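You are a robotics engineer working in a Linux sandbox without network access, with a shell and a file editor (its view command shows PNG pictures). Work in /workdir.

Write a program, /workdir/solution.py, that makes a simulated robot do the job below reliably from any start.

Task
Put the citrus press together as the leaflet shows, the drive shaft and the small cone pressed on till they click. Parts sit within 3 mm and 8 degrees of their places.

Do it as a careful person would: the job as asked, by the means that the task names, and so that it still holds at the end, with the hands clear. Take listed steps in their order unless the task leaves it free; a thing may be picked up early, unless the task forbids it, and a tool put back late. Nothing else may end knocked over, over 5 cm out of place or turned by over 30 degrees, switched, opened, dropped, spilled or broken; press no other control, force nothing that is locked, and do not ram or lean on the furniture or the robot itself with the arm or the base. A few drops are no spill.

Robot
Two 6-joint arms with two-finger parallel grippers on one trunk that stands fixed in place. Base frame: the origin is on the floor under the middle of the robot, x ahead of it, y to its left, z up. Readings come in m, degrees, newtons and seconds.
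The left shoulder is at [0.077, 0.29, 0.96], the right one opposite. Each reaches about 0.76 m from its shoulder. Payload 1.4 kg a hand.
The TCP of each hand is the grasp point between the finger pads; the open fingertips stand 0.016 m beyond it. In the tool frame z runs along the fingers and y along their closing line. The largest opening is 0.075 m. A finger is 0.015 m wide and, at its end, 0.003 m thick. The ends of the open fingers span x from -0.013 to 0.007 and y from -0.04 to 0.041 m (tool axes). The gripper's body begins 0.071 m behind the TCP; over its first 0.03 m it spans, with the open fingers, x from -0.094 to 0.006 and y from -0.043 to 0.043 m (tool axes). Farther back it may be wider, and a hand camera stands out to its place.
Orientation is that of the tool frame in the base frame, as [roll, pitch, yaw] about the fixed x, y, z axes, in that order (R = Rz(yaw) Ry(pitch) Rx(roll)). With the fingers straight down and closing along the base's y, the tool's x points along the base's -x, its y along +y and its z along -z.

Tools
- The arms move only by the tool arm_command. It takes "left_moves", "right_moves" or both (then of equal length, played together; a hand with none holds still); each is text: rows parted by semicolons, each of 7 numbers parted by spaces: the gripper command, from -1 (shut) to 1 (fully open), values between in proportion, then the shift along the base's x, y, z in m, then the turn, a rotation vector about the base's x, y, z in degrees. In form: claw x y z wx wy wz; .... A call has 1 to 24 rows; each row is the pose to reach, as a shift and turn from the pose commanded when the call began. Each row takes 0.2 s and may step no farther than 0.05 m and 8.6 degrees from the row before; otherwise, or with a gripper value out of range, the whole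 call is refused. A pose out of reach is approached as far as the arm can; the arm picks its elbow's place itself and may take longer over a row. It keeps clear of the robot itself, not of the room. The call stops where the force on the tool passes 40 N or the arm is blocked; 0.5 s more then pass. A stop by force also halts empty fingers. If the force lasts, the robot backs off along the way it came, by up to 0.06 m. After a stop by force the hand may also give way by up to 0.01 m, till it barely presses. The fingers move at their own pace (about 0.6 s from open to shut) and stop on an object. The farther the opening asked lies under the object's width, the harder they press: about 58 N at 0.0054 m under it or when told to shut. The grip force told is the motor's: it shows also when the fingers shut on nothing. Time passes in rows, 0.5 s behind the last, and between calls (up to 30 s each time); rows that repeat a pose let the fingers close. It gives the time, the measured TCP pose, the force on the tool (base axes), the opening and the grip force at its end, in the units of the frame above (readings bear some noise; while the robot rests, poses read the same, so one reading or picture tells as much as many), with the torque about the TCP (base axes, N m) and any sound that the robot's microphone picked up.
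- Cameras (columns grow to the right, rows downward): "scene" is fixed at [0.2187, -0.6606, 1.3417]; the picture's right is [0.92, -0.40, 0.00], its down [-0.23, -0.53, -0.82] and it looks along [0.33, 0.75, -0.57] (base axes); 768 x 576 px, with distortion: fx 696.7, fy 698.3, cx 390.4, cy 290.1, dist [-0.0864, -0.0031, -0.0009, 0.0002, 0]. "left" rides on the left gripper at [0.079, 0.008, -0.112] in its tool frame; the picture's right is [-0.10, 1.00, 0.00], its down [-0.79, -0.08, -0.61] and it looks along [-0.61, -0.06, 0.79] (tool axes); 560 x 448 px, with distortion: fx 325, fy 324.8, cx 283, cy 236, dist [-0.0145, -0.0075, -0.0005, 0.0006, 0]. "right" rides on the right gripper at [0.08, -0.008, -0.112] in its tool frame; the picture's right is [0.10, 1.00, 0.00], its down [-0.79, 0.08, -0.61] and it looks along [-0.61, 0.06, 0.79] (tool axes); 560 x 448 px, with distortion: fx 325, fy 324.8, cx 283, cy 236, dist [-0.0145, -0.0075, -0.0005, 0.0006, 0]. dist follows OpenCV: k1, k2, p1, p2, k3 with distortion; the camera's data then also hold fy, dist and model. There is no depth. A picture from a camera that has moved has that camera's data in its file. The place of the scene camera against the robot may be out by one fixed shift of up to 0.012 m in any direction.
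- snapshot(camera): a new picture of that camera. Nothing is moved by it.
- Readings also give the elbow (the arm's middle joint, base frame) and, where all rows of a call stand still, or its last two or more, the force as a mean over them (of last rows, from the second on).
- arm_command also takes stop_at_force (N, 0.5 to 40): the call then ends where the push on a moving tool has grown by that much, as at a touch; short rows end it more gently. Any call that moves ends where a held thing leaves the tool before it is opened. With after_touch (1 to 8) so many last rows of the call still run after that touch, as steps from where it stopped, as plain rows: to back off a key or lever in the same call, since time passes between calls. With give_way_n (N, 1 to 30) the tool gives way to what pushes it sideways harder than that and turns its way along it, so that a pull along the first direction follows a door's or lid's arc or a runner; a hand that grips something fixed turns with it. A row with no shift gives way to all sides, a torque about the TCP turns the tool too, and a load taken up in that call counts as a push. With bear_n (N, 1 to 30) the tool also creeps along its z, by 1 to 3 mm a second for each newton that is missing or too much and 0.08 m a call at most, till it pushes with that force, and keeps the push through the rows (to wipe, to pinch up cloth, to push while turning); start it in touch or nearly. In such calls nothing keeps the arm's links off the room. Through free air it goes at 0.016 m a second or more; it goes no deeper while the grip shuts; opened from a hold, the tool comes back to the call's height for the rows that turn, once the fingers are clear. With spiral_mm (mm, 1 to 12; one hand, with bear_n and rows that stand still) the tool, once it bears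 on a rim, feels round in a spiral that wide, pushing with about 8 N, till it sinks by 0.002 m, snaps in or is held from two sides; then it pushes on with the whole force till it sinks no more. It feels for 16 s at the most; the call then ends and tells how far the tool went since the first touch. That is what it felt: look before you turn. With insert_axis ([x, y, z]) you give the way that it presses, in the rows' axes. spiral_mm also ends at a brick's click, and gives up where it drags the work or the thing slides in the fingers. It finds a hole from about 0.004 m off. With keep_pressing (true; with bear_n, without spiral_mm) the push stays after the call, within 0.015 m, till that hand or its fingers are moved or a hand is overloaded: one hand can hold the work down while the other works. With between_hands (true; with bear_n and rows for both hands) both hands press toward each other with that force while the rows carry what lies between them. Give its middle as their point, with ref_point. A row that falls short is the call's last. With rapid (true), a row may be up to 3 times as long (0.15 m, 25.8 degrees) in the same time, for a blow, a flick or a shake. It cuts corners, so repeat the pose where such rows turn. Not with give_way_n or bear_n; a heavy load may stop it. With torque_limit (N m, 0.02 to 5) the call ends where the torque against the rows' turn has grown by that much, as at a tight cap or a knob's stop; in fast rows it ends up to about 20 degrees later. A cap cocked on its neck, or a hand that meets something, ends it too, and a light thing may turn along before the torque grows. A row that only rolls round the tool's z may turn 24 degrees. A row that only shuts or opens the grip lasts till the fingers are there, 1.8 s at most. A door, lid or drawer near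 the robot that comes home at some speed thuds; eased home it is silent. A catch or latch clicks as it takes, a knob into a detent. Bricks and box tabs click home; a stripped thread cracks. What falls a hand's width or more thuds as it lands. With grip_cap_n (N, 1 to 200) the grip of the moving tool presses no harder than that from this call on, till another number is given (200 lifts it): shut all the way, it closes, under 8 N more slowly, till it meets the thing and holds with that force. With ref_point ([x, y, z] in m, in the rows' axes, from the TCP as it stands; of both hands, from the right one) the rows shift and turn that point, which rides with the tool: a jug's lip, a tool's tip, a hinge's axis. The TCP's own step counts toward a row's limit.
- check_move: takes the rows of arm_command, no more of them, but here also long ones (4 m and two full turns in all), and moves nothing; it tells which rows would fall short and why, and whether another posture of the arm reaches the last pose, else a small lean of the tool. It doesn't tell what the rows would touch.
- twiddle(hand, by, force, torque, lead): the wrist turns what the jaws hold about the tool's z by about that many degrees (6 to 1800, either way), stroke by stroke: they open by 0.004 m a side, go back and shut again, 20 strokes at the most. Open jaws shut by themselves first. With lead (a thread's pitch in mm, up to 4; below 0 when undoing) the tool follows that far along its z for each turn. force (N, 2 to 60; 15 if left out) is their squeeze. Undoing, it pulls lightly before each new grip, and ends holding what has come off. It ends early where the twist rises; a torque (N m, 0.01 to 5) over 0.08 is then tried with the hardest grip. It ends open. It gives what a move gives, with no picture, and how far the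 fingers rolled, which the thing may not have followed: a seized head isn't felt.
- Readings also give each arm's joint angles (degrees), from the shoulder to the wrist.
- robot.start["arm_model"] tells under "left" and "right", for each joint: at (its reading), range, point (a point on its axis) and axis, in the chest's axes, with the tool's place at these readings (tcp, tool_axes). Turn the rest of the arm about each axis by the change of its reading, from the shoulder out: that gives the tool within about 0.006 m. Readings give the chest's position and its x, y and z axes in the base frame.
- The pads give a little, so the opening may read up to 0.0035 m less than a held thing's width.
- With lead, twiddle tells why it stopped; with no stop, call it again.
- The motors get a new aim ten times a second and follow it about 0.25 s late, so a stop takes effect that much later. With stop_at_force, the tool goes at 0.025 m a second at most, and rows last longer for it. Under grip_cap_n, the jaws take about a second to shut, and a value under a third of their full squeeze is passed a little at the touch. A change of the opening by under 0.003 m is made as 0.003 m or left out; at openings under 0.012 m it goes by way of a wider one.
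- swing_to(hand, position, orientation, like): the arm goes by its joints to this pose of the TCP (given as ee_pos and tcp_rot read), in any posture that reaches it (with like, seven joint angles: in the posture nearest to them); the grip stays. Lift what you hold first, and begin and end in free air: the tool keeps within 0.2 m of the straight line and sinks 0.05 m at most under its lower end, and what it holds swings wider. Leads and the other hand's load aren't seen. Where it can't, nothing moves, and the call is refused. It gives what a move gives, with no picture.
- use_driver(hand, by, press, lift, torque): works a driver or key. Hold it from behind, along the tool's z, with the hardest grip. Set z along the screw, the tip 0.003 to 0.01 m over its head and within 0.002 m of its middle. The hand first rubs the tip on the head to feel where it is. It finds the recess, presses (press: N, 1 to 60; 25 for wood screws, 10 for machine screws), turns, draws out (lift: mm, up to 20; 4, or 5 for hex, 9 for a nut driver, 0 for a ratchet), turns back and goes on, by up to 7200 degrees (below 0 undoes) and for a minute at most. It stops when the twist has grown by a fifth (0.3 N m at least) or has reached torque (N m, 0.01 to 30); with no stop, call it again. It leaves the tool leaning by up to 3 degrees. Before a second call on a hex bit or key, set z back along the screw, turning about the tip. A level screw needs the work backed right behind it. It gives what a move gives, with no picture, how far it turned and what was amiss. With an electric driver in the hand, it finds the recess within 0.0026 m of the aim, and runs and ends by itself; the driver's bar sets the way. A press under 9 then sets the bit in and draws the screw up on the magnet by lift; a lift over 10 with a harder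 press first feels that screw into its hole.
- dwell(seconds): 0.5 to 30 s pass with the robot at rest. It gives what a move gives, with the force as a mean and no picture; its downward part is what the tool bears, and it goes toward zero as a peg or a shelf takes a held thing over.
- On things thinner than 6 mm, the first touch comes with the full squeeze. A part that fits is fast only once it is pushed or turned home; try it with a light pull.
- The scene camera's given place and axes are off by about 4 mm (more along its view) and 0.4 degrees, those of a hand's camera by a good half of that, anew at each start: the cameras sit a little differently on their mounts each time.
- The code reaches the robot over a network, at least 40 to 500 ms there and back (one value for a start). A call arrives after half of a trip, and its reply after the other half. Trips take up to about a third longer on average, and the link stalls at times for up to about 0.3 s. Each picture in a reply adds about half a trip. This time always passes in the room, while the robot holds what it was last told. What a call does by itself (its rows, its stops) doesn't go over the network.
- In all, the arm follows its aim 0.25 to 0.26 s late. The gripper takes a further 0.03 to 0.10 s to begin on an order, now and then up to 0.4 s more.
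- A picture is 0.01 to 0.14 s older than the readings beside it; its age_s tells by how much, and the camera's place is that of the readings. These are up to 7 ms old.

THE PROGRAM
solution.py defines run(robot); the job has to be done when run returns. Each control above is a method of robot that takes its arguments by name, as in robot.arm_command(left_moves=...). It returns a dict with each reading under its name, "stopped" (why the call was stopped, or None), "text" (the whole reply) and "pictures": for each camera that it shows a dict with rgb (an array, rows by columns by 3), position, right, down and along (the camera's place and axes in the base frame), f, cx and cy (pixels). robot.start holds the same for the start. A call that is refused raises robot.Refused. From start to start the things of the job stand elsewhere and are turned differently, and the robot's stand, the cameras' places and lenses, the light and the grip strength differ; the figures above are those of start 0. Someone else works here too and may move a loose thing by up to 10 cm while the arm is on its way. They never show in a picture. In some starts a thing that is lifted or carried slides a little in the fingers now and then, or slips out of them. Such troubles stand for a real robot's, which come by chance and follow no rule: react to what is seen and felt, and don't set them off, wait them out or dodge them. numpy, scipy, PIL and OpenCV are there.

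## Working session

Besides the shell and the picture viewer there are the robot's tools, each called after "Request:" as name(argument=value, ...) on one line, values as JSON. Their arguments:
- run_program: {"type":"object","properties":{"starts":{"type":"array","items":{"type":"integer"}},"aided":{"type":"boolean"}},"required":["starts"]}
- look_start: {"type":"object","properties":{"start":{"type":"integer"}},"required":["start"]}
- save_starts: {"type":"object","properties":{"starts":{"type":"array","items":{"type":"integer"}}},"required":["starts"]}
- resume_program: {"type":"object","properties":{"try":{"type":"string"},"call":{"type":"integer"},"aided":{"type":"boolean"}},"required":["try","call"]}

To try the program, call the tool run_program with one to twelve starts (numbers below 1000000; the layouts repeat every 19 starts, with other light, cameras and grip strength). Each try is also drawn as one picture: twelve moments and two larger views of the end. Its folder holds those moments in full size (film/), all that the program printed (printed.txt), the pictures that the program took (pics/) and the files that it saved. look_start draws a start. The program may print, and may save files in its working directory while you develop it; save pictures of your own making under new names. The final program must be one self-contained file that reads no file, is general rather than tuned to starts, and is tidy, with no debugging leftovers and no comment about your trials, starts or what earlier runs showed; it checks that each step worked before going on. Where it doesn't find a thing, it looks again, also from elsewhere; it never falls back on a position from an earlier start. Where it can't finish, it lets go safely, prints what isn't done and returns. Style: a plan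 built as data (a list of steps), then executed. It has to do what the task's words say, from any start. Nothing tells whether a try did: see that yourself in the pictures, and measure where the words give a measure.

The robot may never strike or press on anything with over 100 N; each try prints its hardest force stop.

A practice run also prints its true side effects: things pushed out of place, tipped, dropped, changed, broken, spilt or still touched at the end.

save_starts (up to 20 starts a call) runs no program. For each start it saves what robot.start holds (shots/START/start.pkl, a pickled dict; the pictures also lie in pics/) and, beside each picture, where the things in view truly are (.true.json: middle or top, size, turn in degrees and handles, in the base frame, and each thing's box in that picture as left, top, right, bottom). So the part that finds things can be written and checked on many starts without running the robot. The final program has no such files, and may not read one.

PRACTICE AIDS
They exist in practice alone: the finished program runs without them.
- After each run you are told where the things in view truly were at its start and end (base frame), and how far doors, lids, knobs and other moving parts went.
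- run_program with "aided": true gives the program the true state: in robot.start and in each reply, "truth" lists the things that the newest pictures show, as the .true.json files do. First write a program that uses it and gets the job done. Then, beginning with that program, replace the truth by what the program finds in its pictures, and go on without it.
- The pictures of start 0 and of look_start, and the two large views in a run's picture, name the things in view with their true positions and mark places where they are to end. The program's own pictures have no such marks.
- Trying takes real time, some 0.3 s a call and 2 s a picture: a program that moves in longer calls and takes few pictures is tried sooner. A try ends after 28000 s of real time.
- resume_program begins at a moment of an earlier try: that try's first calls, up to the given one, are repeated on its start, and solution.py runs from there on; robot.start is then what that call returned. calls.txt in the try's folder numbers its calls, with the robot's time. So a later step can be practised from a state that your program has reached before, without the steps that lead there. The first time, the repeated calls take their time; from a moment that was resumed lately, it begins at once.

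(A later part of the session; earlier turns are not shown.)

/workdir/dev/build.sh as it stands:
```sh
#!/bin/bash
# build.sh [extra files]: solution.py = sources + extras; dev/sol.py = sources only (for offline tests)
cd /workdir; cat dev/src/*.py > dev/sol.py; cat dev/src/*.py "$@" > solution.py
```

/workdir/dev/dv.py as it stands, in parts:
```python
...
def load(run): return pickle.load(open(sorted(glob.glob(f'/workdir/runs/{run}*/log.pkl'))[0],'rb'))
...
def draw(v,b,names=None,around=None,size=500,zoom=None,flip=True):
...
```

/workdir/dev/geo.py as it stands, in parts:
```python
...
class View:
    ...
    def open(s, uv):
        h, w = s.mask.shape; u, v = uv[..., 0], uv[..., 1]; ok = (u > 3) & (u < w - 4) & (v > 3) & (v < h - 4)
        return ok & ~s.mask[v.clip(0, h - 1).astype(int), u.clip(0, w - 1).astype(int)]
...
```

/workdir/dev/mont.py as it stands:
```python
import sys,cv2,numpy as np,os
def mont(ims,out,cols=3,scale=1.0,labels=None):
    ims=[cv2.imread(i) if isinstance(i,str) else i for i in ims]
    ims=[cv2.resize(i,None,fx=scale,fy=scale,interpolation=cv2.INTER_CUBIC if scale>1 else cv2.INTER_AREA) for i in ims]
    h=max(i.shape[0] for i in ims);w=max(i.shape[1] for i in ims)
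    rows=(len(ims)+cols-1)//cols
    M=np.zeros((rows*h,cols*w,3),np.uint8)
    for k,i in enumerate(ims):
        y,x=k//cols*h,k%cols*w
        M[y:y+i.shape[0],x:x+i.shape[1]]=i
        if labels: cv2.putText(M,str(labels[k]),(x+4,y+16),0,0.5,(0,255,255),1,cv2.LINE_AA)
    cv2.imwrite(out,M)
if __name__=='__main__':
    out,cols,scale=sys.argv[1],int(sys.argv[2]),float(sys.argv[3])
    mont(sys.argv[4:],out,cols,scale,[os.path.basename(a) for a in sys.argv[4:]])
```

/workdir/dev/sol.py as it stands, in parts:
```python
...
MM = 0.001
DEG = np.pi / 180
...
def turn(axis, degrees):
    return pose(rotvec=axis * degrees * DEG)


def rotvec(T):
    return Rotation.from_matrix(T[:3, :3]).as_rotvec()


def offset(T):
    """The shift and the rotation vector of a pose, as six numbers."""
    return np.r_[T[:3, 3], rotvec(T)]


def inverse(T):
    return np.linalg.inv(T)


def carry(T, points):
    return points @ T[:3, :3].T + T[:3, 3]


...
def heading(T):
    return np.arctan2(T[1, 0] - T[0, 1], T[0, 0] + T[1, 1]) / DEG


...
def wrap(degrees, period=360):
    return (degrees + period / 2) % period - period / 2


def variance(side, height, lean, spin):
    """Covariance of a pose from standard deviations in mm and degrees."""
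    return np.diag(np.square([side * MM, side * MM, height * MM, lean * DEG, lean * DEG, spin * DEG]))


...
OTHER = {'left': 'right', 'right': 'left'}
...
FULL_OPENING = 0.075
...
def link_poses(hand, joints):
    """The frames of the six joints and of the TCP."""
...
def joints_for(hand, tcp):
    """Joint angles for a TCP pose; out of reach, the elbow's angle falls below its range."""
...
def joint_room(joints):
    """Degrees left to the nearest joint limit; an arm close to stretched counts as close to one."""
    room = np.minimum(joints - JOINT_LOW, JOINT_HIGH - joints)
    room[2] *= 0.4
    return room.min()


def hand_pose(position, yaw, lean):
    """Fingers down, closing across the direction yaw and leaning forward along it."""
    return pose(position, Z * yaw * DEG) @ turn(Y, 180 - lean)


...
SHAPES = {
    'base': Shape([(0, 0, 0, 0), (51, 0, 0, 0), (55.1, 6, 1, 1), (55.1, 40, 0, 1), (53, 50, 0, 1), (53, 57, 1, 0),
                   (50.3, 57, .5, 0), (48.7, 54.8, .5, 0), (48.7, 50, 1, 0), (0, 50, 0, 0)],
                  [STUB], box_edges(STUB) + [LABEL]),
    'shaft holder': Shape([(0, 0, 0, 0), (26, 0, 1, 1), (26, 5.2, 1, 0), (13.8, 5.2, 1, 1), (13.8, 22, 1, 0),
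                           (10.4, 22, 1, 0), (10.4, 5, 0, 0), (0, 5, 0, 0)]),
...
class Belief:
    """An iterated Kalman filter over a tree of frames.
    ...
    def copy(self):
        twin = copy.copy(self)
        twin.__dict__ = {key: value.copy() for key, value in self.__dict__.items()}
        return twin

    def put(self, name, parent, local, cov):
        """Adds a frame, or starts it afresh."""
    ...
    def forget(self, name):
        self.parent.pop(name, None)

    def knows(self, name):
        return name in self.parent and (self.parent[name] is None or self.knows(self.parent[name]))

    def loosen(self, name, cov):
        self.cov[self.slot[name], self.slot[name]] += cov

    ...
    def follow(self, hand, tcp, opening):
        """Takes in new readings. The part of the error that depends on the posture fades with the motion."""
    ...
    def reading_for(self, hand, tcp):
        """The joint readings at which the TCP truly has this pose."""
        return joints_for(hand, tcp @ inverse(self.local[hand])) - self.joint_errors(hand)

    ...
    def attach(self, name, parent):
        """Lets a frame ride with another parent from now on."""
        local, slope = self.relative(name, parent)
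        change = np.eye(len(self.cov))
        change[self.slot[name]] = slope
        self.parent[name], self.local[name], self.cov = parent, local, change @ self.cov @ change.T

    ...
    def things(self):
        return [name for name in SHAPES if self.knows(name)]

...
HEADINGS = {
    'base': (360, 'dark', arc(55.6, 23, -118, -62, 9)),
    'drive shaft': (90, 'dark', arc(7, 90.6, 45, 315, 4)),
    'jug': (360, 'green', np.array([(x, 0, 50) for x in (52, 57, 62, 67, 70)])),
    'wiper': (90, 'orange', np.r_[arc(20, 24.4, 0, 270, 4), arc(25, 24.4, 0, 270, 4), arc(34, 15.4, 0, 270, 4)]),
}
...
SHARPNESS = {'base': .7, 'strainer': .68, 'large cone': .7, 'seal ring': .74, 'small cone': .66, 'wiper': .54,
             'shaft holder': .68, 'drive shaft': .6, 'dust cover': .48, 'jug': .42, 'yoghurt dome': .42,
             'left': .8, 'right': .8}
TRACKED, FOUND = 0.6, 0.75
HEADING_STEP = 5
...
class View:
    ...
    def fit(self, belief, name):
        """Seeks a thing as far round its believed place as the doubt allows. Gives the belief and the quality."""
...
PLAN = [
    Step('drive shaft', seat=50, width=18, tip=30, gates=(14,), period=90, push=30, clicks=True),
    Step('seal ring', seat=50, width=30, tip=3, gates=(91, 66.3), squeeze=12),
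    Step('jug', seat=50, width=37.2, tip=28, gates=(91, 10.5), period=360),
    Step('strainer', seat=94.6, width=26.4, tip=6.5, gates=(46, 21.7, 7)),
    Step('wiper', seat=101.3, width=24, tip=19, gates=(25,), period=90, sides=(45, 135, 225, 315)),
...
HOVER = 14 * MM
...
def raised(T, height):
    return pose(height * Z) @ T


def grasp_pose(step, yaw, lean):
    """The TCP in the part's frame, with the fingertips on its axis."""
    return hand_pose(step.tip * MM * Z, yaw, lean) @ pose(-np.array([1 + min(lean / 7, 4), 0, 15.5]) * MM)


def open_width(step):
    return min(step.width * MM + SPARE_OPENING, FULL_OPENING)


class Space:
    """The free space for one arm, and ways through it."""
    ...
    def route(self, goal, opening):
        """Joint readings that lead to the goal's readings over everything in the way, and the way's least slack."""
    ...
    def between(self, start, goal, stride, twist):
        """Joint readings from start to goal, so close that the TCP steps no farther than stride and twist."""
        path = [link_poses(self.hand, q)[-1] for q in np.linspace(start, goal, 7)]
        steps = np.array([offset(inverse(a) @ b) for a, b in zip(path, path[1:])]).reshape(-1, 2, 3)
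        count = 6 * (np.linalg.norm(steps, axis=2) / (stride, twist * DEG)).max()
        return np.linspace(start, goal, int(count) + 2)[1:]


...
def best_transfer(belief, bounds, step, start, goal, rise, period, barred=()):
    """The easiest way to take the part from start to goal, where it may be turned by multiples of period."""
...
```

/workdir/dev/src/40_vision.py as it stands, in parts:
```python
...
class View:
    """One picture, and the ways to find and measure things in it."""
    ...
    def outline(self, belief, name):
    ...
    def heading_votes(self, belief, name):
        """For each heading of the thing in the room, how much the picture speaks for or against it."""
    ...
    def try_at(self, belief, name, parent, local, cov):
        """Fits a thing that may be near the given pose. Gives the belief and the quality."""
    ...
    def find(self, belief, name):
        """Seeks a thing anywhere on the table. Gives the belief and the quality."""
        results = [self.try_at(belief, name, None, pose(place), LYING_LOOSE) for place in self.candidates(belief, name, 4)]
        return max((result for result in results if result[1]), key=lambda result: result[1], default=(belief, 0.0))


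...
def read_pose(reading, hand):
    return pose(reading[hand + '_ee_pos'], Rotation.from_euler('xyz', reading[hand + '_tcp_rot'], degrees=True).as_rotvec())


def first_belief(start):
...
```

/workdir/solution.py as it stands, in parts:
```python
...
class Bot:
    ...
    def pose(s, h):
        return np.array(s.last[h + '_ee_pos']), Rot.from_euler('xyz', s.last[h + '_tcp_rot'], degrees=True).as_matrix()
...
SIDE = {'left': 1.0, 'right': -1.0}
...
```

```bash
cd /workdir/dev/src; cat > 60_rig.py <<'E'
# ---------------------------------------------------------------- the robot

class Trouble(Exception):
    """Something went otherwise than planned; the step is taken up again from what is seen then."""


class Rig:
    """Moves the arms and takes pictures, and keeps the belief up to date with both."""

    def __init__(self, robot):
        self.robot, self.reading = robot, robot.start
        self.belief = first_belief(robot.start)
        self.opening = dict.fromkeys(SIDE, FULL_OPENING)
        self.bounds = 0.55, -0.1, 0.1
        self.votes = {}

    def space(self, hand):
        return Space(self.belief, self.bounds, hand)

    def held(self, hand):
        return next((name for name in self.belief.things() if self.belief.parent[name] == hand), None)

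    def play(self, hand, poses, **options):
        """Moves through poses as they are read. Gives why the motion was stopped, if it was."""
        origin = read_pose(self.reading, hand)
        claw = 2 * self.opening[hand] / FULL_OPENING - 1
        for first in range(0, len(poses), 24):
            rows = [np.r_[claw, T[:3, 3] - origin[:3, 3], rotvec(T @ inverse(origin)) / DEG] for T in poses[first:first + 24]]
            moves = '; '.join(' '.join(f'{value:.5f}' for value in row) for row in rows)
            self.reading = self.robot.arm_command(**{hand + '_moves': moves}, **options)
            for side in SIDE:
                self.belief.follow(side, read_pose(self.reading, side), self.reading[side + '_grip_width'])
            if self.reading['stopped']:
                break
            origin = poses[first + len(rows) - 1]
        return self.reading['stopped']

    def stay(self, hand, rows, **options):
        return self.play(hand, [read_pose(self.reading, hand)] * rows, **options)

    def set_fingers(self, hand, opening, **options):
        self.opening[hand] = opening
        self.stay(hand, 4 if opening else 8, **options)

    def travel(self, hand, goal):
        """Takes the arm to the given joint readings over everything in the way."""
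        space = self.space(hand)
        way, slack = space.route(goal, self.belief.opening[hand])
        if slack < -3 * MM:
            raise Trouble(f'no free way for the {hand} arm')
        stride = (22 if space.load else 35) * MM
        for corner in way[1:]:
            joints = self.belief.joints[hand]
            if np.abs(corner - joints).max() > 0.5:
                poses = [link_poses(hand, q)[-1] for q in space.between(joints, corner, stride, 6)]
                if self.play(hand, poses + poses[-1:]):
                    raise Trouble(self.reading['stopped'])

    def slide(self, hand, tcp, stride=10 * MM, **options):
        """Moves the TCP in a straight line to a true pose."""
        start, end = read_pose(self.reading, hand), link_poses(hand, self.belief.reading_for(hand, tcp))[-1]
        shift, twist = end[:3, 3] - start[:3, 3], rotvec(end @ inverse(start))
        count = int(max(np.linalg.norm(shift) / stride, np.linalg.norm(twist) / (3 * DEG))) + 1
        shares = np.r_[np.arange(1, count + 1) / count, 1]
        poses = [pose(start[:3, 3] + s * shift, s * twist) @ pose(rotvec=rotvec(start)) for s in shares]
        if self.play(hand, poses, **options):
            raise Trouble(self.reading['stopped'])

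    def miss(self, name, goal):
        """How far a frame is from a pose: sideways and upward in mm, and turned in degrees."""
        T = self.belief.where(name)
        gap = (T[:3, 3] - goal[:3, 3]) / MM
        return np.hypot(gap[0], gap[1]), gap[2], np.linalg.norm(rotvec(T @ inverse(goal))) / DEG

    def bring(self, hand, name, goal, within=(0.5, 1.5, 0.8), tries=5):
        """Moves the hand till the named frame, its own or its load's, is at the goal by the readings."""
        for _ in range(tries):
            if all(np.abs(self.miss(name, goal)) <= within):
                return True
            self.slide(hand, goal @ self.belief.where(hand, name))
        return all(np.abs(self.miss(name, goal)) <= within)

    def look(self, camera):
        return View(camera, self.robot.snapshot(camera=camera)['pictures'][camera])

    def track(self, view, leave_out=()):
        """Fits all known things to a picture. Gives the quality for each one that should be in it."""
        belief = self.belief
        if view.camera in SIDE and not self.held(view.camera):
            fitted, quality = view.fit(belief, view.camera)
            belief = fitted if quality and quality > TRACKED else belief
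        outlines = {name: view.outline(belief, name) for name in belief.things() if name not in leave_out}
        names = sorted((name for name in outlines if outlines[name]),
                       key=lambda name: -outlines[name].weights.sum() * SHARPNESS[name] ** 3)
        best = None
        for first in range(min(3, len(names))):
            result, seen = belief, {}
            for name in 2 * (names[first:] + names[:first]):
                if seen.get(name, 0) < TRACKED:
                    fitted, quality = view.fit(result, name)
                    seen[name] = quality or 0.0
                    result = fitted if seen[name] >= TRACKED else result
            good = [quality for quality in seen.values() if quality >= TRACKED]
            if best is None or sum(good) > best[0]:
                best = sum(good), result, seen
            if len(good) >= 0.6 * len(names) and np.mean(good) > 0.8:
                break
        _, self.belief, seen = best or (0, belief, {})
        return seen

    def vote(self, view, name):
        """Counts what a picture tells of a thing's heading, and turns the belief if it is outvoted."""
        self.votes[name] = self.votes.get(name, 0) + view.heading_votes(self.belief, name)
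        error = wrap(self.votes[name].argmax() * HEADING_STEP - heading(self.belief.where(name)), HEADINGS[name][0])
        if abs(error) > 1.5 * HEADING_STEP:
            self.belief.local[name] = self.belief.local[name] @ turn(Z, error)
            self.belief.loosen(name, variance(0.5, 0, 0, 6))
            fitted, quality = view.fit(self.belief, name)
            self.belief = fitted if quality and quality > TRACKED else self.belief

    def search(self, view, name):
        """Seeks a thing all over the table in one picture."""
        belief = self.belief.copy()
        belief.forget(name)
        if name == 'drive shaft' and belief.knows('shaft holder'):
            fitted, quality = view.try_at(belief, name, 'shaft holder', pose(5 * MM * Z), variance(0.7, 0.3, 0.7, 8))
        else:
            fitted, quality = view.find(belief, name)
        if quality and quality > FOUND:
            self.belief = fitted
            self.votes.pop(name, None)
            return True
        return False


E
cat > 70_job.py <<'E'
# ---------------------------------------------------------------- the job

def viewing_pose(target, distance, yaw, lean, slant):
    """The TCP pose from which the hand's camera sees the target at that distance and slant from the vertical."""
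    sight = carry(turn(Z, yaw) @ turn(Y, -slant), -Z)
    return hand_pose(target - distance * sight, yaw, lean) @ pose((-0.079, 0, 0.112))


class Job:
    def __init__(self, robot):
        self.rig = Rig(robot)
        self.done = []

    def where(self, name, frame=None):
        return self.rig.belief.where(name, frame)

    def park(self, hand):
        goal = joints_for(hand, hand_pose((0.25, 0.45 * SIDE[hand], 0.97), 30 * SIDE[hand], 10))
        if np.abs(goal - self.rig.belief.joints[hand]).max() > 5:
            self.rig.travel(hand, goal)

    def take_stock(self, view):
        rig = self.rig
        seen = rig.track(view)
        for name in SHARPNESS:
            if name in SHAPES and not rig.belief.knows(name) and rig.search(view, name):
                seen[name] = 1.0
        for name in HEADINGS:
            if seen.get(name, 0) >= TRACKED:
                rig.vote(view, name)
        spots = [(self.where(name)[:2, 3], SHAPES[name].radius) for name in rig.belief.things() if name != 'yoghurt dome']
        if spots:
            rig.bounds = (max(x + r for (x, y), r in spots) + 12 * MM,
                          min(y - r for (x, y), r in spots), max(y + r for (x, y), r in spots))

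    def view_from(self, hand, target, distance, yaws, slants):
        """Takes the hand's camera to a free place from which it sees the target, and looks."""
        rig = self.rig
        space = rig.space(hand)
        best = None
        for yaw in yaws:
            for slant in slants:
                joints = rig.belief.reading_for(hand, viewing_pose(target, distance, yaw, slant - 20, slant))
                if joint_room(joints) > 6 and space.slack(joints, FULL_OPENING) > 25 * MM:
                    rig.travel(hand, joints)
                    return rig.look(hand)
        return best

    def survey(self):
        rig = self.rig
        for camera in ('scene', 'left', 'right'):
            self.take_stock(View(camera, rig.robot.start['pictures'][camera]))
        for hand in SIDE:
            self.park(hand)
        self.take_stock(rig.look('scene'))
        for hand in SIDE:
            target = self.where('base')[:3, 3] + 0.04 * Z
            yaws = -SIDE[hand] * np.array([65, 50, 35])
            view = self.view_from(hand, target, 0.3, yaws, (42, 35, 50))
            if view:
                self.take_stock(view)
            self.park(hand)

    def seat(self, step, spin=0):
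        return self.where('base') @ pose(step.seat * MM * Z, spin * DEG * Z)

    def sight(self, hand, name):
        view = self.rig.look(hand)
        seen = self.rig.track(view)
        if seen.get(name, 0) < TRACKED:
            self.rig.search(view, name) or self.rig.search(self.rig.look('scene'), name)
            raise Trouble(f'the {name} is not where it was')
        if name in HEADINGS:
            self.rig.vote(view, name)

    def pick(self, step, way):
        rig, hand, part = self.rig, way.hand, step.part
        grasp = grasp_pose(step, way.yaw, way.lean)
        start = self.where(part)

        def goal(height):
            T = self.where(part)
            return raised(T @ turn(Z, 0 if len(step.sides) < 8 else heading(start) - heading(T)) @ grasp, height)

        over = SHAPES[part].height - step.tip * MM
        self.park(OTHER[hand])
        rig.travel(hand, rig.belief.reading_for(hand, goal(over + 30 * MM)))
        rig.set_fingers(hand, open_width(step))
        self.sight(hand, part)
        for height, within in ((min(over, 30 * MM) + 6 * MM, (1, 4, 1.5)), (4 * MM, (0.8, 2.5, 1))):
            rig.bring(hand, hand, goal(height), within, 3)
            self.sight(hand, part)
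        rig.bring(hand, hand, goal(0), (0.7, 0.8, 0.8))
        rig.set_fingers(hand, 0, grip_cap_n=step.squeeze)
        if abs(rig.belief.opening[hand] - step.width * MM) > 5 * MM:
            raise Trouble(f'the fingers missed the {part}')
        rig.belief.attach(part, hand)
        rig.belief.loosen(part, variance(1.5, 0.7, 1, 2))
        rig.track(rig.look(hand))
        rig.slide(hand, raised(self.where(hand), 45 * MM))
        rig.belief.loosen(part, variance(0.7, 0.7, 1.5, 1))
        rig.track(rig.look(hand))

    def hover(self, step, way):
        rig, hand, part = self.rig, way.hand, step.part
        tcp = self.seat(step) @ grasp_pose(step, way.yaw + way.spin, way.lean)
        height = self.top() - self.seat(step)[2, 3] + HOVER
        spin = heading(inverse(self.seat(step)) @ tcp @ self.where(part, hand))
        if step.period:
            spin -= wrap(spin, step.period)
        rig.travel(hand, rig.belief.reading_for(hand, raised(self.seat(step, spin), height) @ self.where(hand, part)))
        rig.belief.loosen(part, variance(0.7, 0.7, 1.5, 1))
        rig.track(rig.look(hand))
        return spin

    def top(self):
        return max(self.where(name)[2, 3] + SHAPES[name].height for name in ['base'] + self.done)

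    def choose(self, step):
        rise = self.top() - self.seat(step)[2, 3] + HOVER
        return best_transfer(self.rig.belief, self.rig.bounds, step, self.where(step.part), self.seat(step), rise, step.period)


E
cd /workdir; cat > dev/hook.py <<'E'
# ---- development hook
import pickle as _pk, time as _time
np.set_printoptions(precision=2, suppress=True, linewidth=200)
LOG = []; VIEWS = []
_STD = ('t:', 'left_', 'right_', 'chest', 'left joints allow', 'right joints allow')
class Proxy:
    def __init__(s, r): s.r = r; s.start = r.start; s.Refused = r.Refused; LOG.append(('start', {}, r.start))
    def __getattr__(s, name):
        def call(**kw):
            out = getattr(s.r, name)(**kw); LOG.append((name, kw, out))
            if name != 'snapshot':
                extra = [l for l in out['text'].split('\n') if not l.startswith(_STD)]
                opt = {k: v for k, v in kw.items() if not k.endswith('_moves')}
                h = 'left' if 'left_moves' in kw else 'right'
                if extra or opt: say(name, h, opt, 'F', out[h + '_wrist_force'], 'w', out[h + '_grip_width'], out[h + '_gripper_force'], extra)
            return out
        return call
def say(*a): print('#%d' % (len(LOG) - 1), *a, flush=True)
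def short(n): return n.split()[-1][:3] + n[0]
_track = Rig.track
def _t(s, view, *a, **k):
    before = s.belief.copy(); seen = _track(s, view, *a, **k)
    VIEWS.append((len(LOG) - 1, view.camera, view.data, before, s.belief.copy()))
    say(' v%d' % (len(VIEWS) - 1), view.camera, ' '.join('%s %.2f(%.1f)' % (short(n), q, 1000 * np.linalg.norm(s.belief.where(n, view.lens)[:3, 3] - before.where(n, view.lens)[:3, 3])) for n, q in seen.items()))
    return seen
Rig.track = _t
_search = Rig.search
def _s(s, view, name):
    ok = _search(s, view, name); say('  search', view.camera, name, ok and s.belief.where(name)[:3, 3] * 1000); return ok
Rig.search = _s
def rel(job, a, b):
    o = offset(job.where(a, b)); return '%s in %s: %s %s' % (a, b, o[:3] * 1000, o[3:] / DEG)
def dump(): _pk.dump(LOG, open('log.pkl', 'wb')); _pk.dump([(i, c, d, x.__dict__, y.__dict__) for i, c, d, x, y in VIEWS], open('views.pkl', 'wb'))
E
cat > dev/x1.py <<'E'
def observe(job, hand, target, dist=0.26):
    o = OTHER[hand]; rig = job.rig
    v = job.view_from(o, target, dist, -SIDE[o] * np.array([75, 60, 90, 45]), (60, 70, 50, 40))
    if v: rig.track(v)
    else: say('no observer')
def run(robot):
    job = Job(Proxy(robot)); rig = job.rig
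    try:
        job.survey(); say(rig.bounds, heading(job.where('base')))
        step = PLAN[0]; way = job.choose(step); say(way); hand = way.hand; part = step.part
        job.pick(step, way); say(rel(job, part, hand))
        spin = job.hover(step, way); say(rel(job, part, hand), rel(job, part, 'base'))
        for h in (24, 18):
            rig.bring(hand, part, raised(job.seat(step, spin), h * MM)); say(rel(job, part, 'base'))
            rig.track(rig.look(hand)); say(rel(job, part, 'base'))
        observe(job, hand, job.seat(step)[:3, 3] + 0.02 * Z); say(rel(job, part, 'base'), rel(job, part, hand))
        rig.bring(hand, part, raised(job.seat(step, spin), 17 * MM)); say(rel(job, part, 'base'))
        for h in (14, 11, 8, 5, 2, 0):
            rig.slide(hand, raised(job.seat(step, spin), h * MM) @ job.where(hand, part)); say(h, rel(job, part, 'base'), rig.reading[hand + '_wrist_force'])
        rig.track(rig.look(OTHER[hand])); say(rel(job, part, 'base'))
        for n in (8, 16, 30):
            rig.stay(hand, 10, bear_n=n, insert_axis=[0, 0, -1]); say(rel(job, part, 'base'))
            rig.belief.loosen(part, variance(0.7, 1.5, 1.5, 1))
            rig.track(rig.look(OTHER[hand])); rig.track(rig.look(hand)); say(rel(job, part, 'base'), rel(job, part, hand))
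        rig.set_fingers(hand, open_width(step)); rig.belief.attach(part, 'base'); rig.belief.loosen(part, variance(1, 1, 2, 2))
        rig.slide(hand, raised(job.where(hand), 0.08))
        rig.track(rig.look(OTHER[hand])); rig.track(rig.look(hand)); say(rel(job, part, 'base'))
    finally:
        dump()
E
dev/build.sh dev/hook.py dev/x1.py; python -c "import ast;ast.parse(open('/workdir/solution.py').read())"
```

```text
(no output)
```

Request:
run_program(starts=[2])

```text
start 2: the program ran to its end; ended at 109 s after 61 calls; force stops 0; side effects: none; picture: runs/006_start2/film.png
truly, at the start (base frame, m): citrus press base middle [0.462, -0.083, 0.772], turned -88.0 degrees; seal ring middle [0.35, -0.049, 0.745], turned 114.0 degrees; juice jug middle [0.529, 0.08, 0.766], turned 50.0 degrees; pulp strainer middle [0.527, -0.222, 0.752], turned -91.0 degrees; pulp wiper middle [0.378, 0.079, 0.753], turned -105.0 degrees; large cone middle [0.283, -0.127, 0.765], turned 172.0 degrees; dust cover middle [0.391, -0.218, 0.787], turned -83.0 degrees; drive shaft middle [0.272, 0.107, 0.79], turned -114.0 degrees; small cone middle [0.259, -0.007, 0.759], turned 131.0 degrees; shaft holder middle [0.272, 0.107, 0.751], turned -114.0 degrees; clear dome middle [0.485, 0.255, 0.782], turned -90.0 degrees; green jar lid middle [0.315, 0.33, 0.746], turned -90.0 degrees; leaflet middle [0.669, -0.065, 0.885], turned -90.0 degrees; red jar lid middle [0.315, 0.42, 0.746], turned -90.0 degrees
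truly, at the end (base frame, m): citrus press base middle [0.46, -0.084, 0.772], turned -88.0 degrees; juice jug middle [0.529, 0.08, 0.766], turned 50.0 degrees; pulp strainer middle [0.527, -0.222, 0.752], turned -91.0 degrees; pulp wiper middle [0.378, 0.079, 0.753], turned -105.0 degrees; dust cover middle [0.391, -0.218, 0.787], turned -83.0 degrees; drive shaft middle [0.46, -0.084, 0.836], turned -178.0 degrees; small cone middle [0.259, -0.007, 0.759], turned 131.0 degrees; leaflet middle [0.669, -0.065, 0.885], turned -90.0 degrees; red jar lid middle [0.315, 0.42, 0.746], turned -90.0 degrees; orange jar lid middle [0.315, 0.51, 0.746], turned -90.0 degrees; green jar lid middle [0.315, 0.33, 0.746], turned -90.0 degrees; shaft holder middle [0.272, 0.107, 0.751], turned -114.0 degrees; yoghurt maker middle [0.48, 0.475, 0.766], turned -90.0 degrees; orange yoghurt jar middle [0.378, 0.68, 0.773], turned -90.0 degrees; blue yoghurt jar middle [0.46, 0.635, 0.773], turned -90.0 degrees; clear dome middle [0.485, 0.255, 0.782], turned -90.0 degrees
  0.19 89.98]
#40 drive shaft in base: [-0.32  0.17 67.13] [ 0.03 -0.13 90.06]
#41  v13 right strs 1.09(0.7) basb 1.13(0.7) jugj 0.94(0.8) shad 1.20(0.1) covd 0.81(0.6)
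#41 drive shaft in base: [ 0.12 -0.08 66.86] [-0.06 -0.11 90.11]
#41 no observer
#41 drive shaft in base: [ 0.12 -0.08 66.86] [-0.06 -0.11 90.11] drive shaft in right: [15.56  0.07 44.44] [  -0.34 -158.1     0.14]
#41 drive shaft in base: [ 0.12 -0.08 66.86] [-0.06 -0.11 90.11]
#42 14 drive shaft in base: [ 0.1  -0.33 64.25] [ 0.09 -0.11 90.15] [0.6, -0.6, 0.0]
#43 11 drive shaft in base: [-0.59 -0.49 62.28] [ 0.06  0.17 89.75] [1.9, 1.1, 0.0]
#44 8 drive shaft in base: [ 0.44  0.14 59.44] [ 0.02 -0.19 90.08] [-0.4, -0.9, 1.0]
#45 5 drive shaft in base: [ 0.51  0.67 52.36] [-0.36 -0.08 90.09] [-4.5, -2.7, -0.3]
#46 2 drive shaft in base: [ 0.24  0.65 50.93] [-0.14 -0.18 90.01] [1.4, 0.7, -0.5]
#47 0 drive shaft in base: [ 0.11  0.56 50.32] [ 0.01 -0.19 90.04] [1.1, 1.5, -0.7]
#48  v14 left domy 1.06(7.1)
#48 drive shaft in base: [ 0.11  0.56 50.33] [ 0.01 -0.19 90.04]
#49 arm_command right {'bear_n': 8, 'insert_axis': [0, 0, -1]} F [1.8, 1.4, 7.0] w 0.0169 57.3 []
#49 drive shaft in base: [-0.22  0.49 48.92] [ 0.23 -0.13 90.06]
#50  v15 left domy 1.06(0.3)
#51  v16 right basb 1.12(1.2) strs 1.11(1.6) jugj 0.91(0.8) shad 1.29(0.4) covd 0.85(1.5)
#51 drive shaft in base: [-0.2   0.94 50.36] [-0.1  -0.03 90.14] drive shaft in right: [15.37  0.08 44.12] [  -0.33 -157.77    0.11]
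#52 arm_command right {'bear_n': 16, 'insert_axis': [0, 0, -1]} F [-3.7, -0.9, 13.0] w 0.0169 57.1 ['heard: snap']
#52 drive shaft in base: [-0.14  1.57 47.89] [ 0.52 -0.37 90.31]
#53  v17 left domy 1.08(0.0)
#54  v18 right basb 0.99(1.2) strs 1.09(1.3) jugj 0.92(1.2) shad 1.28(0.2) covd 0.71(1.1)
#54 drive shaft in base: [-0.06  1.57 49.17] [ 0.43 -0.28 90.37] drive shaft in right: [15.14  0.1  44.09] [  -0.4  -157.61    0.13]
#55 arm_command right {'bear_n': 30, 'insert_axis': [0, 0, -1]} F [-8.6, -3.7, 26.5] w 0.0169 57.4 []
#55 drive shaft in base: [ 0.47  2.61 46.71] [ 0.9  -0.76 90.46]
#56  v19 left domy 1.07(0.1)
#57  v20 right basb 0.69(2.3) strs 0.72(2.3) jugj 0.85(2.4) shad 1.29(0.4) covd 0.61(2.2)
#57 drive shaft in base: [-0.07  2.25 49.34] [ 0.94 -0.82 90.48] drive shaft in right: [15.08  0.11 43.66] [  -0.29 -157.63    0.1 ]
#60  v21 left domy 1.08(0.2)
#61  v22 right jugj 0.54(1.2) shad 1.24(2.9) covd 0.52(0.8) strs 0.43(0.9) basb 0.68(1.0)
#61 drive shaft in base: [ 1.17 -1.04 52.96] [-0.1  -0.12 89.57]
```

```bash
cd /workdir; head -48 runs/006_start2/printed.txt | cut -c1-220; python - <<'E'
import sys; sys.path.insert(0,'dev')
from dv import *
L=load('006'); print({k:v for k,v in L[52][2].items() if not k.startswith(('left','right','chest','text'))})
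E
```

```text
#0  v0 scene 
#0   search scene base [470.85 -93.67 740.  ]
#0   search scene strainer [ 536.08 -232.13  739.99]
#0   search scene large cone [ 291.7  -139.65  739.98]
#0   search scene seal ring [359.35 -61.01 739.98]
#0   search scene small cone [267.68 -19.51 740.  ]
#0   search scene wiper [387.27  66.38 739.99]
#0   search scene shaft holder [280.57  94.12 740.02]
#0   search scene drive shaft [280.52  94.26 745.01]
#0   search scene dust cover False
#0   search scene jug [535.03  62.85 739.99]
#0   search scene yoghurt dome [494.02 243.08 740.11]
#0  v1 left wipw 0.95(21.3) hols 0.99(18.3) cons 0.86(16.0) strs 0.77(24.8) basb 0.82(22.6) jugj 0.89(25.8) rins 0.95(18.7) conl 0.98(16.0) shad 0.74(18.2) domy 1.17(27.6)
#0   search left dust cover [ 399.26 -229.14  740.11]
#0  v2 right strs 0.96(20.7) covd 1.14(16.0) wipw 0.95(13.1) cons 0.94(12.7) hols 0.97(12.7) conl 0.97(13.3) rins 0.96(13.3) domy 0.97(15.7) shad 0.81(12.7) jugj 1.01(17.8) basb 0.92(16.6)
#3  v3 scene 
#5  v4 left basb 1.04(1.8) strs 0.91(1.4) covd 0.82(0.9) rins 0.96(2.4) conl 1.00(2.0) jugj 1.14(3.4)
#8  v5 right basb 1.10(5.3) strs 1.10(5.2) jugj 0.72(6.6) rins 0.95(6.8) hols 1.06(10.6) cons 1.04(8.9) wipw 1.06(8.4) shad 1.12(10.7) domy 0.72(9.8) conl 0.98(6.6) covd 1.42(4.4)
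#9 (np.float64(0.5933086687762154), np.float64(-0.2819426749867159), np.float64(0.12547092664331175)) -88.05497700404094
#9 Transfer(cost=np.float64(1.742325417842375), hand='right', yaw=0, lean=22, spin=90)
#13  v6 right wipw 1.02(13.2) hols 0.99(13.7) shad 1.17(13.7) domy 0.86(14.5) jugj 0.87(13.1)
#16  v7 right wipw 1.18(0.8) hols 1.01(0.8) shad 1.10(0.8) domy 0.75(0.9) jugj 1.10(0.8)
#18  v8 right hols 1.03(0.4) wipw 1.20(0.5) shad 1.13(0.5) domy 0.74(0.6)
#24 arm_command right {'grip_cap_n': 200} F [-0.4, -0.6, 0.4] w 0.0168 56.5 []
#25  v9 right hols 1.05(0.7) wipw 1.18(0.6) shad 1.06(0.4) domy 0.76(0.6)
#27  v10 right hols 1.07(0.2) wipw 1.16(0.4) shad 1.22(0.8) domy 0.71(0.6) jugj 1.01(0.8)
#27 drive shaft in right: [15.91  0.09 44.67] [  -0.29 -158.11    0.14]
#31  v11 right strs 0.79(8.1) basb 1.00(8.2) jugj 0.87(8.6) shad 1.25(0.3) covd 0.00(7.9)
#31 drive shaft in right: [15.62  0.08 44.56] [  -0.26 -158.2     0.12] drive shaft in base: [-4.5   8.87 81.42] [ 0.61 -0.45 90.11]
#35 drive shaft in base: [ 0.38 -0.23 74.2 ] [-0.01  0.03 89.84]
#36  v12 right strs 1.09(0.5) basb 1.13(0.5) jugj 0.95(0.4) shad 1.26(0.1) covd 0.91(0.7)
#36 drive shaft in base: [ 0.84  0.06 74.38] [-0.12  0.19 89.98]
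#40 drive shaft in base: [-0.32  0.17 67.13] [ 0.03 -0.13 90.06]
#41  v13 right strs 1.09(0.7) basb 1.13(0.7) jugj 0.94(0.8) shad 1.20(0.1) covd 0.81(0.6)
#41 drive shaft in base: [ 0.12 -0.08 66.86] [-0.06 -0.11 90.11]
#41 no observer
#41 drive shaft in base: [ 0.12 -0.08 66.86] [-0.06 -0.11 90.11] drive shaft in right: [15.56  0.07 44.44] [  -0.34 -158.1     0.14]
#41 drive shaft in base: [ 0.12 -0.08 66.86] [-0.06 -0.11 90.11]
#42 14 drive shaft in base: [ 0.1  -0.33 64.25] [ 0.09 -0.11 90.15] [0.6, -0.6, 0.0]
#43 11 drive shaft in base: [-0.59 -0.49 62.28] [ 0.06  0.17 89.75] [1.9, 1.1, 0.0]
#44 8 drive shaft in base: [ 0.44  0.14 59.44] [ 0.02 -0.19 90.08] [-0.4, -0.9, 1.0]
#45 5 drive shaft in base: [ 0.51  0.67 52.36] [-0.36 -0.08 90.09] [-4.5, -2.7, -0.3]
#46 2 drive shaft in base: [ 0.24  0.65 50.93] [-0.14 -0.18 90.01] [1.4, 0.7, -0.5]
#47 0 drive shaft in base: [ 0.11  0.56 50.32] [ 0.01 -0.19 90.04] [1.1, 1.5, -0.7]
#48  v14 left domy 1.06(7.1)
#48 drive shaft in base: [ 0.11  0.56 50.33] [ 0.01 -0.19 90.04]
#49 arm_command right {'bear_n': 8, 'insert_axis': [0, 0, -1]} F [1.8, 1.4, 7.0] w 0.0169 57.3 []
#49 drive shaft in base: [-0.22  0.49 48.92] [ 0.23 -0.13 90.06]
{'stopped': None, 't': 98.5, 'heard': 'snap', 'pictures': {}}
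```

View /workdir/runs/006_start2/film.png

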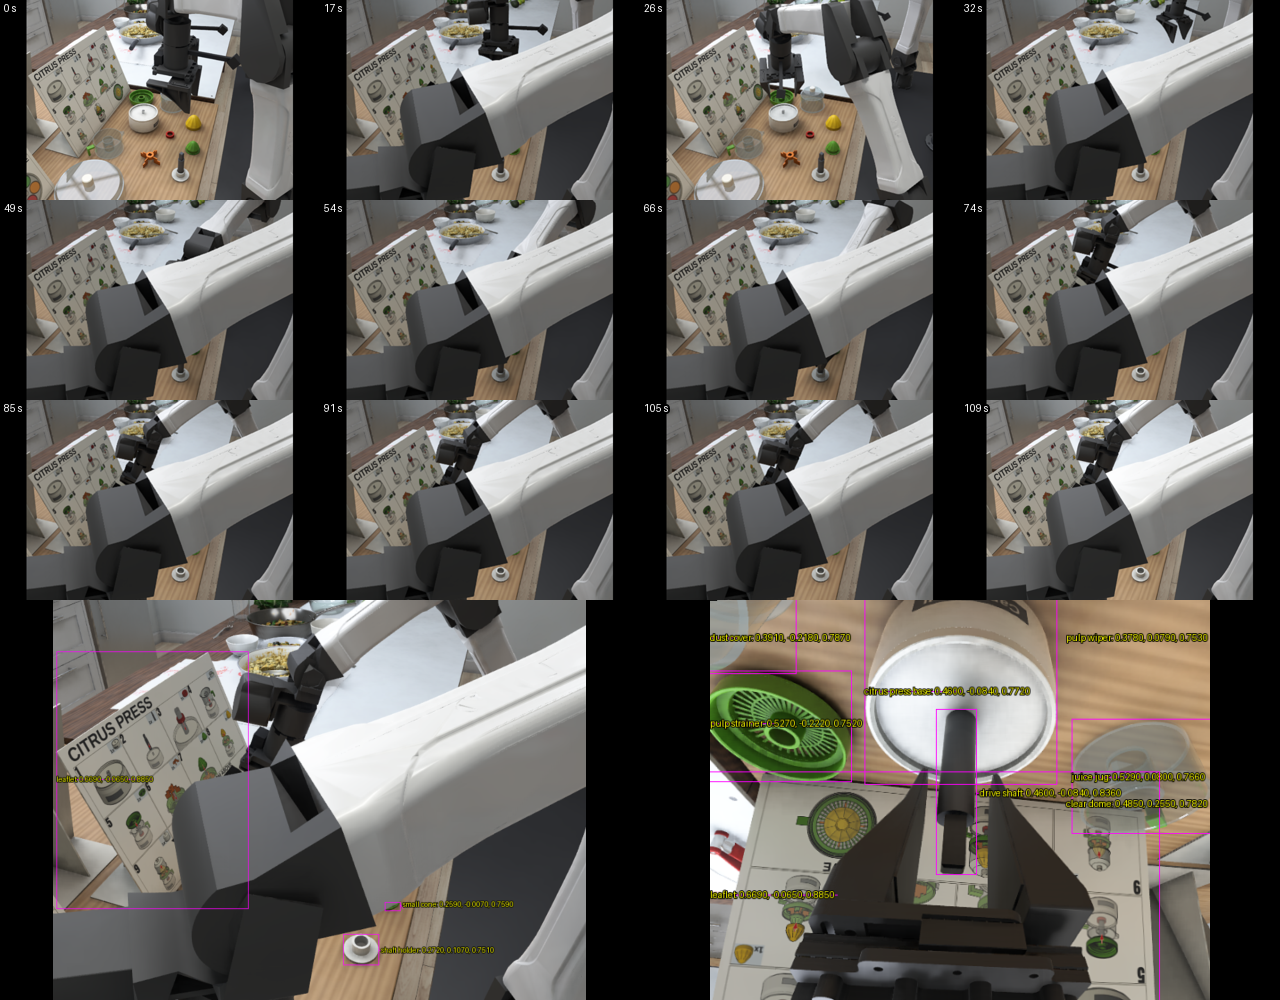

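```bash
cd /workdir
cat >> dev/src/70_job.py <<'E'
    def height(self, step):
        """How far the part is over its seat, in mm."""
        return self.where(step.part, 'base')[2, 3] / MM - step.seat

    def centre(self, step, hand, spin, height):
        """Brings the held part over its seat, by eye."""
        rig = self.rig
        for _ in range(4):
            rig.bring(hand, step.part, raised(self.seat(step, spin), height * MM), (0.4, 2, 0.7), 4)
            rig.track(rig.look(hand))
            if all(np.abs(rig.miss(step.part, raised(self.seat(step, spin), height * MM))) < (0.7, 3, 1.2)):
                return

    def lower(self, step, hand, spin, height):
        """Lowers the held part to a height over its seat. Gives False if something holds it up."""
        rig, lag = self.rig, 0.0
        while self.height(step) > height + 0.7:
            before = self.height(step)
            drop = min(before - height + 1, 4 if before - height < 14 else 9)
            goal = raised(self.seat(step, spin), (before - drop) * MM)
            now = self.where(step.part)
            goal[:2, 3] += (now[:2, 3] - goal[:2, 3]) * (0.4 if lag < 7 else 1)
            rig.slide(hand, goal @ self.where(hand, step.part), 5 * MM)
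            lag = max(0.0, lag + drop - (before - self.height(step)))
            if lag > 13:
                return False
        return True


E
cat > dev/x2.py <<'E'
def peek(job, hand):
    rig = job.rig; o = OTHER[hand]; s = SIDE[hand]
    rig.travel(hand, joints_for(hand, hand_pose((0.38, 0.06 * s, 1.02), -65 * s, 75)))
    rig.travel(o, joints_for(o, hand_pose((0.36, -0.10 * s, 0.96), 75 * s, 70)))
    rig.look(o); rig.look('scene'); job.park(o)
def run(robot):
    job = Job(Proxy(robot)); rig = job.rig
    try:
        job.survey(); say(rig.bounds, heading(job.where('base')))
        for step in PLAN:
            way = job.choose(step); say('=====', step.part, way); hand = way.hand; part = step.part
            job.pick(step, way); say(rel(job, part, hand))
            if 'cone' in part: peek(job, hand)
            spin = job.hover(step, way); say(rel(job, part, hand), rel(job, part, 'base'))
            for gate in step.gates:
                if job.height(step) > gate + 12 and gate < step.gates[0]: job.lower(step, hand, spin, gate + 6)
                job.centre(step, hand, spin, gate + 4); say('gate', gate, rel(job, part, 'base'))
                ok = job.lower(step, hand, spin, gate - 4); say(ok, rel(job, part, 'base'), rig.reading[hand + '_wrist_force'])
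                if not ok:
                    rig.track(rig.look(hand)); say(rel(job, part, 'base'))
                    rig.stay(hand, 4, bear_n=5, insert_axis=[0, 0, -1], spiral_mm=4); say(rel(job, part, 'base'))
            ok = job.lower(step, hand, spin, -5); say('seat', job.height(step), rel(job, part, 'base'), rig.reading[hand + '_wrist_force'])
            rig.belief.loosen('base', variance(1, 0, 0, 0.5))
            rig.track(rig.look(hand)); say(rel(job, part, 'base'))
            if step.clicks:
                for n in (8, 13, 18, 24, 30):
                    rig.stay(hand, 8, bear_n=n, insert_axis=[0, 0, -1]); say(rel(job, part, 'base'))
                    if rig.reading.get('heard'): break
                rig.stay(hand, 3)
            rig.set_fingers(hand, open_width(step)); rig.belief.loosen('base', variance(1.5, 0, 0, 0.5))
            rig.belief.put(part, 'base', pose(step.seat * MM * Z, spin * DEG * Z), variance(0.5, 3, 1.5, 3))
            job.done.append(part)
            rig.slide(hand, raised(job.where(hand), job.top() - job.where(hand)[2, 3] + 0.035))
            rig.track(rig.look(hand)); say('SEATED', rel(job, part, 'base'))
    finally:
        dump()
E
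dev/build.sh dev/hook.py dev/x2.py
```

```text
(no output)
```

Request:
run_program(starts=[7])

```text
start 7: the program crashed; ended at 145 s after 84 calls; force stops 0; side effects: press seal is still touched; picture: runs/007_start7/film.png
truly, at the start (base frame, m): citrus press base middle [0.431, -0.024, 0.772], turned -89.0 degrees; seal ring middle [0.207, -0.105, 0.745], turned 31.0 degrees; juice jug middle [0.479, 0.13, 0.766], turned 50.0 degrees; pulp strainer middle [0.468, -0.174, 0.752], turned -87.0 degrees; pulp wiper middle [0.335, 0.104, 0.753], turned -81.0 degrees; large cone middle [0.219, -0.185, 0.765], turned 6.0 degrees; dust cover middle [0.339, -0.158, 0.787], turned -85.0 degrees; drive shaft middle [0.235, 0.07, 0.79], turned -113.0 degrees; small cone middle [0.247, -0.028, 0.759], turned -5.0 degrees; shaft holder middle [0.235, 0.07, 0.751], turned -113.0 degrees; clear dome middle [0.435, 0.305, 0.782], turned -90.0 degrees; green jar lid middle [0.265, 0.38, 0.746], turned -90.0 degrees; leaflet middle [0.619, -0.015, 0.885], turned -90.0 degrees
truly, at the end (base frame, m): citrus press base middle [0.43, -0.024, 0.772], turned -89.0 degrees; seal ring middle [0.206, -0.104, 0.746], turned 36.0 degrees; pulp strainer middle [0.468, -0.174, 0.752], turned -87.0 degrees; large cone middle [0.219, -0.185, 0.765], turned 6.0 degrees; dust cover middle [0.339, -0.158, 0.787], turned -85.0 degrees; small cone middle [0.247, -0.028, 0.759], turned -5.0 degrees; shaft holder middle [0.234, 0.068, 0.751], turned -113.0 degrees; leaflet middle [0.619, -0.015, 0.885], turned -90.0 degrees
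ight: [14.33  0.01 43.4 ] [  15.06 -157.03   -2.96] drive shaft in base: [-6.67  1.54 80.56] [ 0.29 -0.68 90.24]
#31  v12 right basb 1.10(0.6) strs 1.09(0.5) shad 1.27(0.0) jugj 0.34(1.6) domy 0.95(1.2)
#36  v13 right basb 1.13(0.4) strs 1.12(0.4) shad 1.28(0.0) jugj 0.37(0.9) domy 1.05(0.6)
#41  v14 right basb 1.11(0.2) strs 1.10(0.2) shad 1.23(0.0) jugj 0.37(0.2) domy 1.00(0.3)
#46  v15 right basb 1.12(0.3) strs 1.12(0.2) shad 1.25(0.0) jugj 0.37(0.9) domy 0.99(0.6)
#46 gate 14 drive shaft in base: [-0.42 -0.47 67.55] [ 0.13  0.15 90.2 ]
#49 True drive shaft in base: [-0.16  0.41 58.75] [ 0.02 -0.03 89.89] [1.5, 1.7, 0.9]
#55 seat -1.2823535769371333 drive shaft in base: [-0.67  0.85 48.72] [ 0.17 -0.01 89.94] [-2.1, -2.0, 6.4]
#56  v16 right basb 1.12(1.6) strs 1.11(1.7) shad 1.30(0.0) jugj 0.42(1.7) domy 0.80(1.5)
#56 drive shaft in base: [-0.5   1.12 50.26] [ 0.17 -0.03 90.13]
#57 arm_command right {'bear_n': 8, 'insert_axis': [0, 0, -1]} F [-2.4, -1.1, 9.2] w 0.0166 57.5 []
#57 drive shaft in base: [-0.55  1.02 50.06] [ 0.17 -0.03 90.19]
#58 arm_command right {'bear_n': 13, 'insert_axis': [0, 0, -1]} F [-1.7, -1.4, 13.1] w 0.0166 58.4 []
#58 drive shaft in base: [-0.24  1.03 49.27] [ 0.27 -0.09 90.12]
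#59 arm_command right {'bear_n': 18, 'insert_axis': [0, 0, -1]} F [-2.6, -2.5, 17.2] w 0.0166 58.1 ['heard: snap']
#59 drive shaft in base: [-0.27  1.03 47.77] [ 0.27 -0.09 90.1 ]
#63  v17 right basb 1.12(2.1) strs 1.11(2.0) shad 1.06(1.9) jugj 0.42(2.5) domy 1.04(1.9) wipw 1.38(1.7)
#63 SEATED drive shaft in base: [-0.11  0.29 49.88] [ 0.14 -0.   90.34]
#63 ===== seal ring Transfer(cost=np.float64(4.474850580436324), hand='left', yaw=216, lean=43, spin=192)
#70  v18 left cons 0.91(7.8) covd 0.76(5.9) rins 0.79(8.3) conl 0.84(8.0)
#74  v19 left cons 0.93(1.1) covd 0.67(1.2) rins 0.73(1.1) conl 0.83(1.2)
#78  v20 left conl 0.87(1.5) covd 0.66(1.4) rins 0.64(1.4) cons 0.64(1.2)
#84 arm_command left {'grip_cap_n': 12} F [1.3, -0.7, 2.5] w 0.0209 8.6 []
Traceback (most recent call last):
  File "solution.py", line 1292, in run
    job.pick(step, way); say(rel(job, part, hand))
    ~~~~~~~~^^^^^^^^^^^
  File "solution.py", line 1191, in pick
    raise Trouble(f'the fingers missed the {part}')
<run_path>.Trouble: the fingers missed the seal ring
```

```bash
cd /workdir; cat >> dev/dv.py <<'E'
def views(run):
    V=pickle.load(open(sorted(glob.glob(f'/workdir/runs/{run}*/views.pkl'))[0],'rb')); out=[]
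    for i,c,d,x,y in V:
        a,b=Belief(),Belief(); a.__dict__,b.__dict__=x,y; out.append((i,c,d,a,b))
    return out
E
cat > dev/sv.py <<'E'
"""sv.py run around|- cols size view... : overlays of logged views (prefix b = belief before, r = raw)"""
from dv import *
run,around,cols,size=sys.argv[1:5]; V=views(run); ims=[]; lab=[]
for a in sys.argv[5:]:
    i,c,d,x,y=V[int(a.lstrip('br'))]; b=x if a[0]=='b' else y
    ims.append(draw(View(c,d),b,['-'] if a[0]=='r' else None,around=None if around=='-' else around,size=int(size),zoom=float(size)/560 if around=='-' else None)); lab.append('v%s #%d'%(a,i))
mont(ims,'/workdir/tmp/a.png',int(cols),1,lab)
E
python dev/sv.py 007 - 3 600 13 18 19 20 r20 17; ls runs/007_start7 runs/007_start7/film
```

```text
runs/007_start7:
calls.txt
film
film.png
log.pkl
pics
printed.txt
solution.py
views.pkl

runs/007_start7/film:
00_0s.png
01_17s.png
02_36s.png
03_48s.png
04_61s.png
05_73s.png
06_80s.png
07_91s.png
08_104s.png
09_122s.png
10_137s.png
11_145s.png
```

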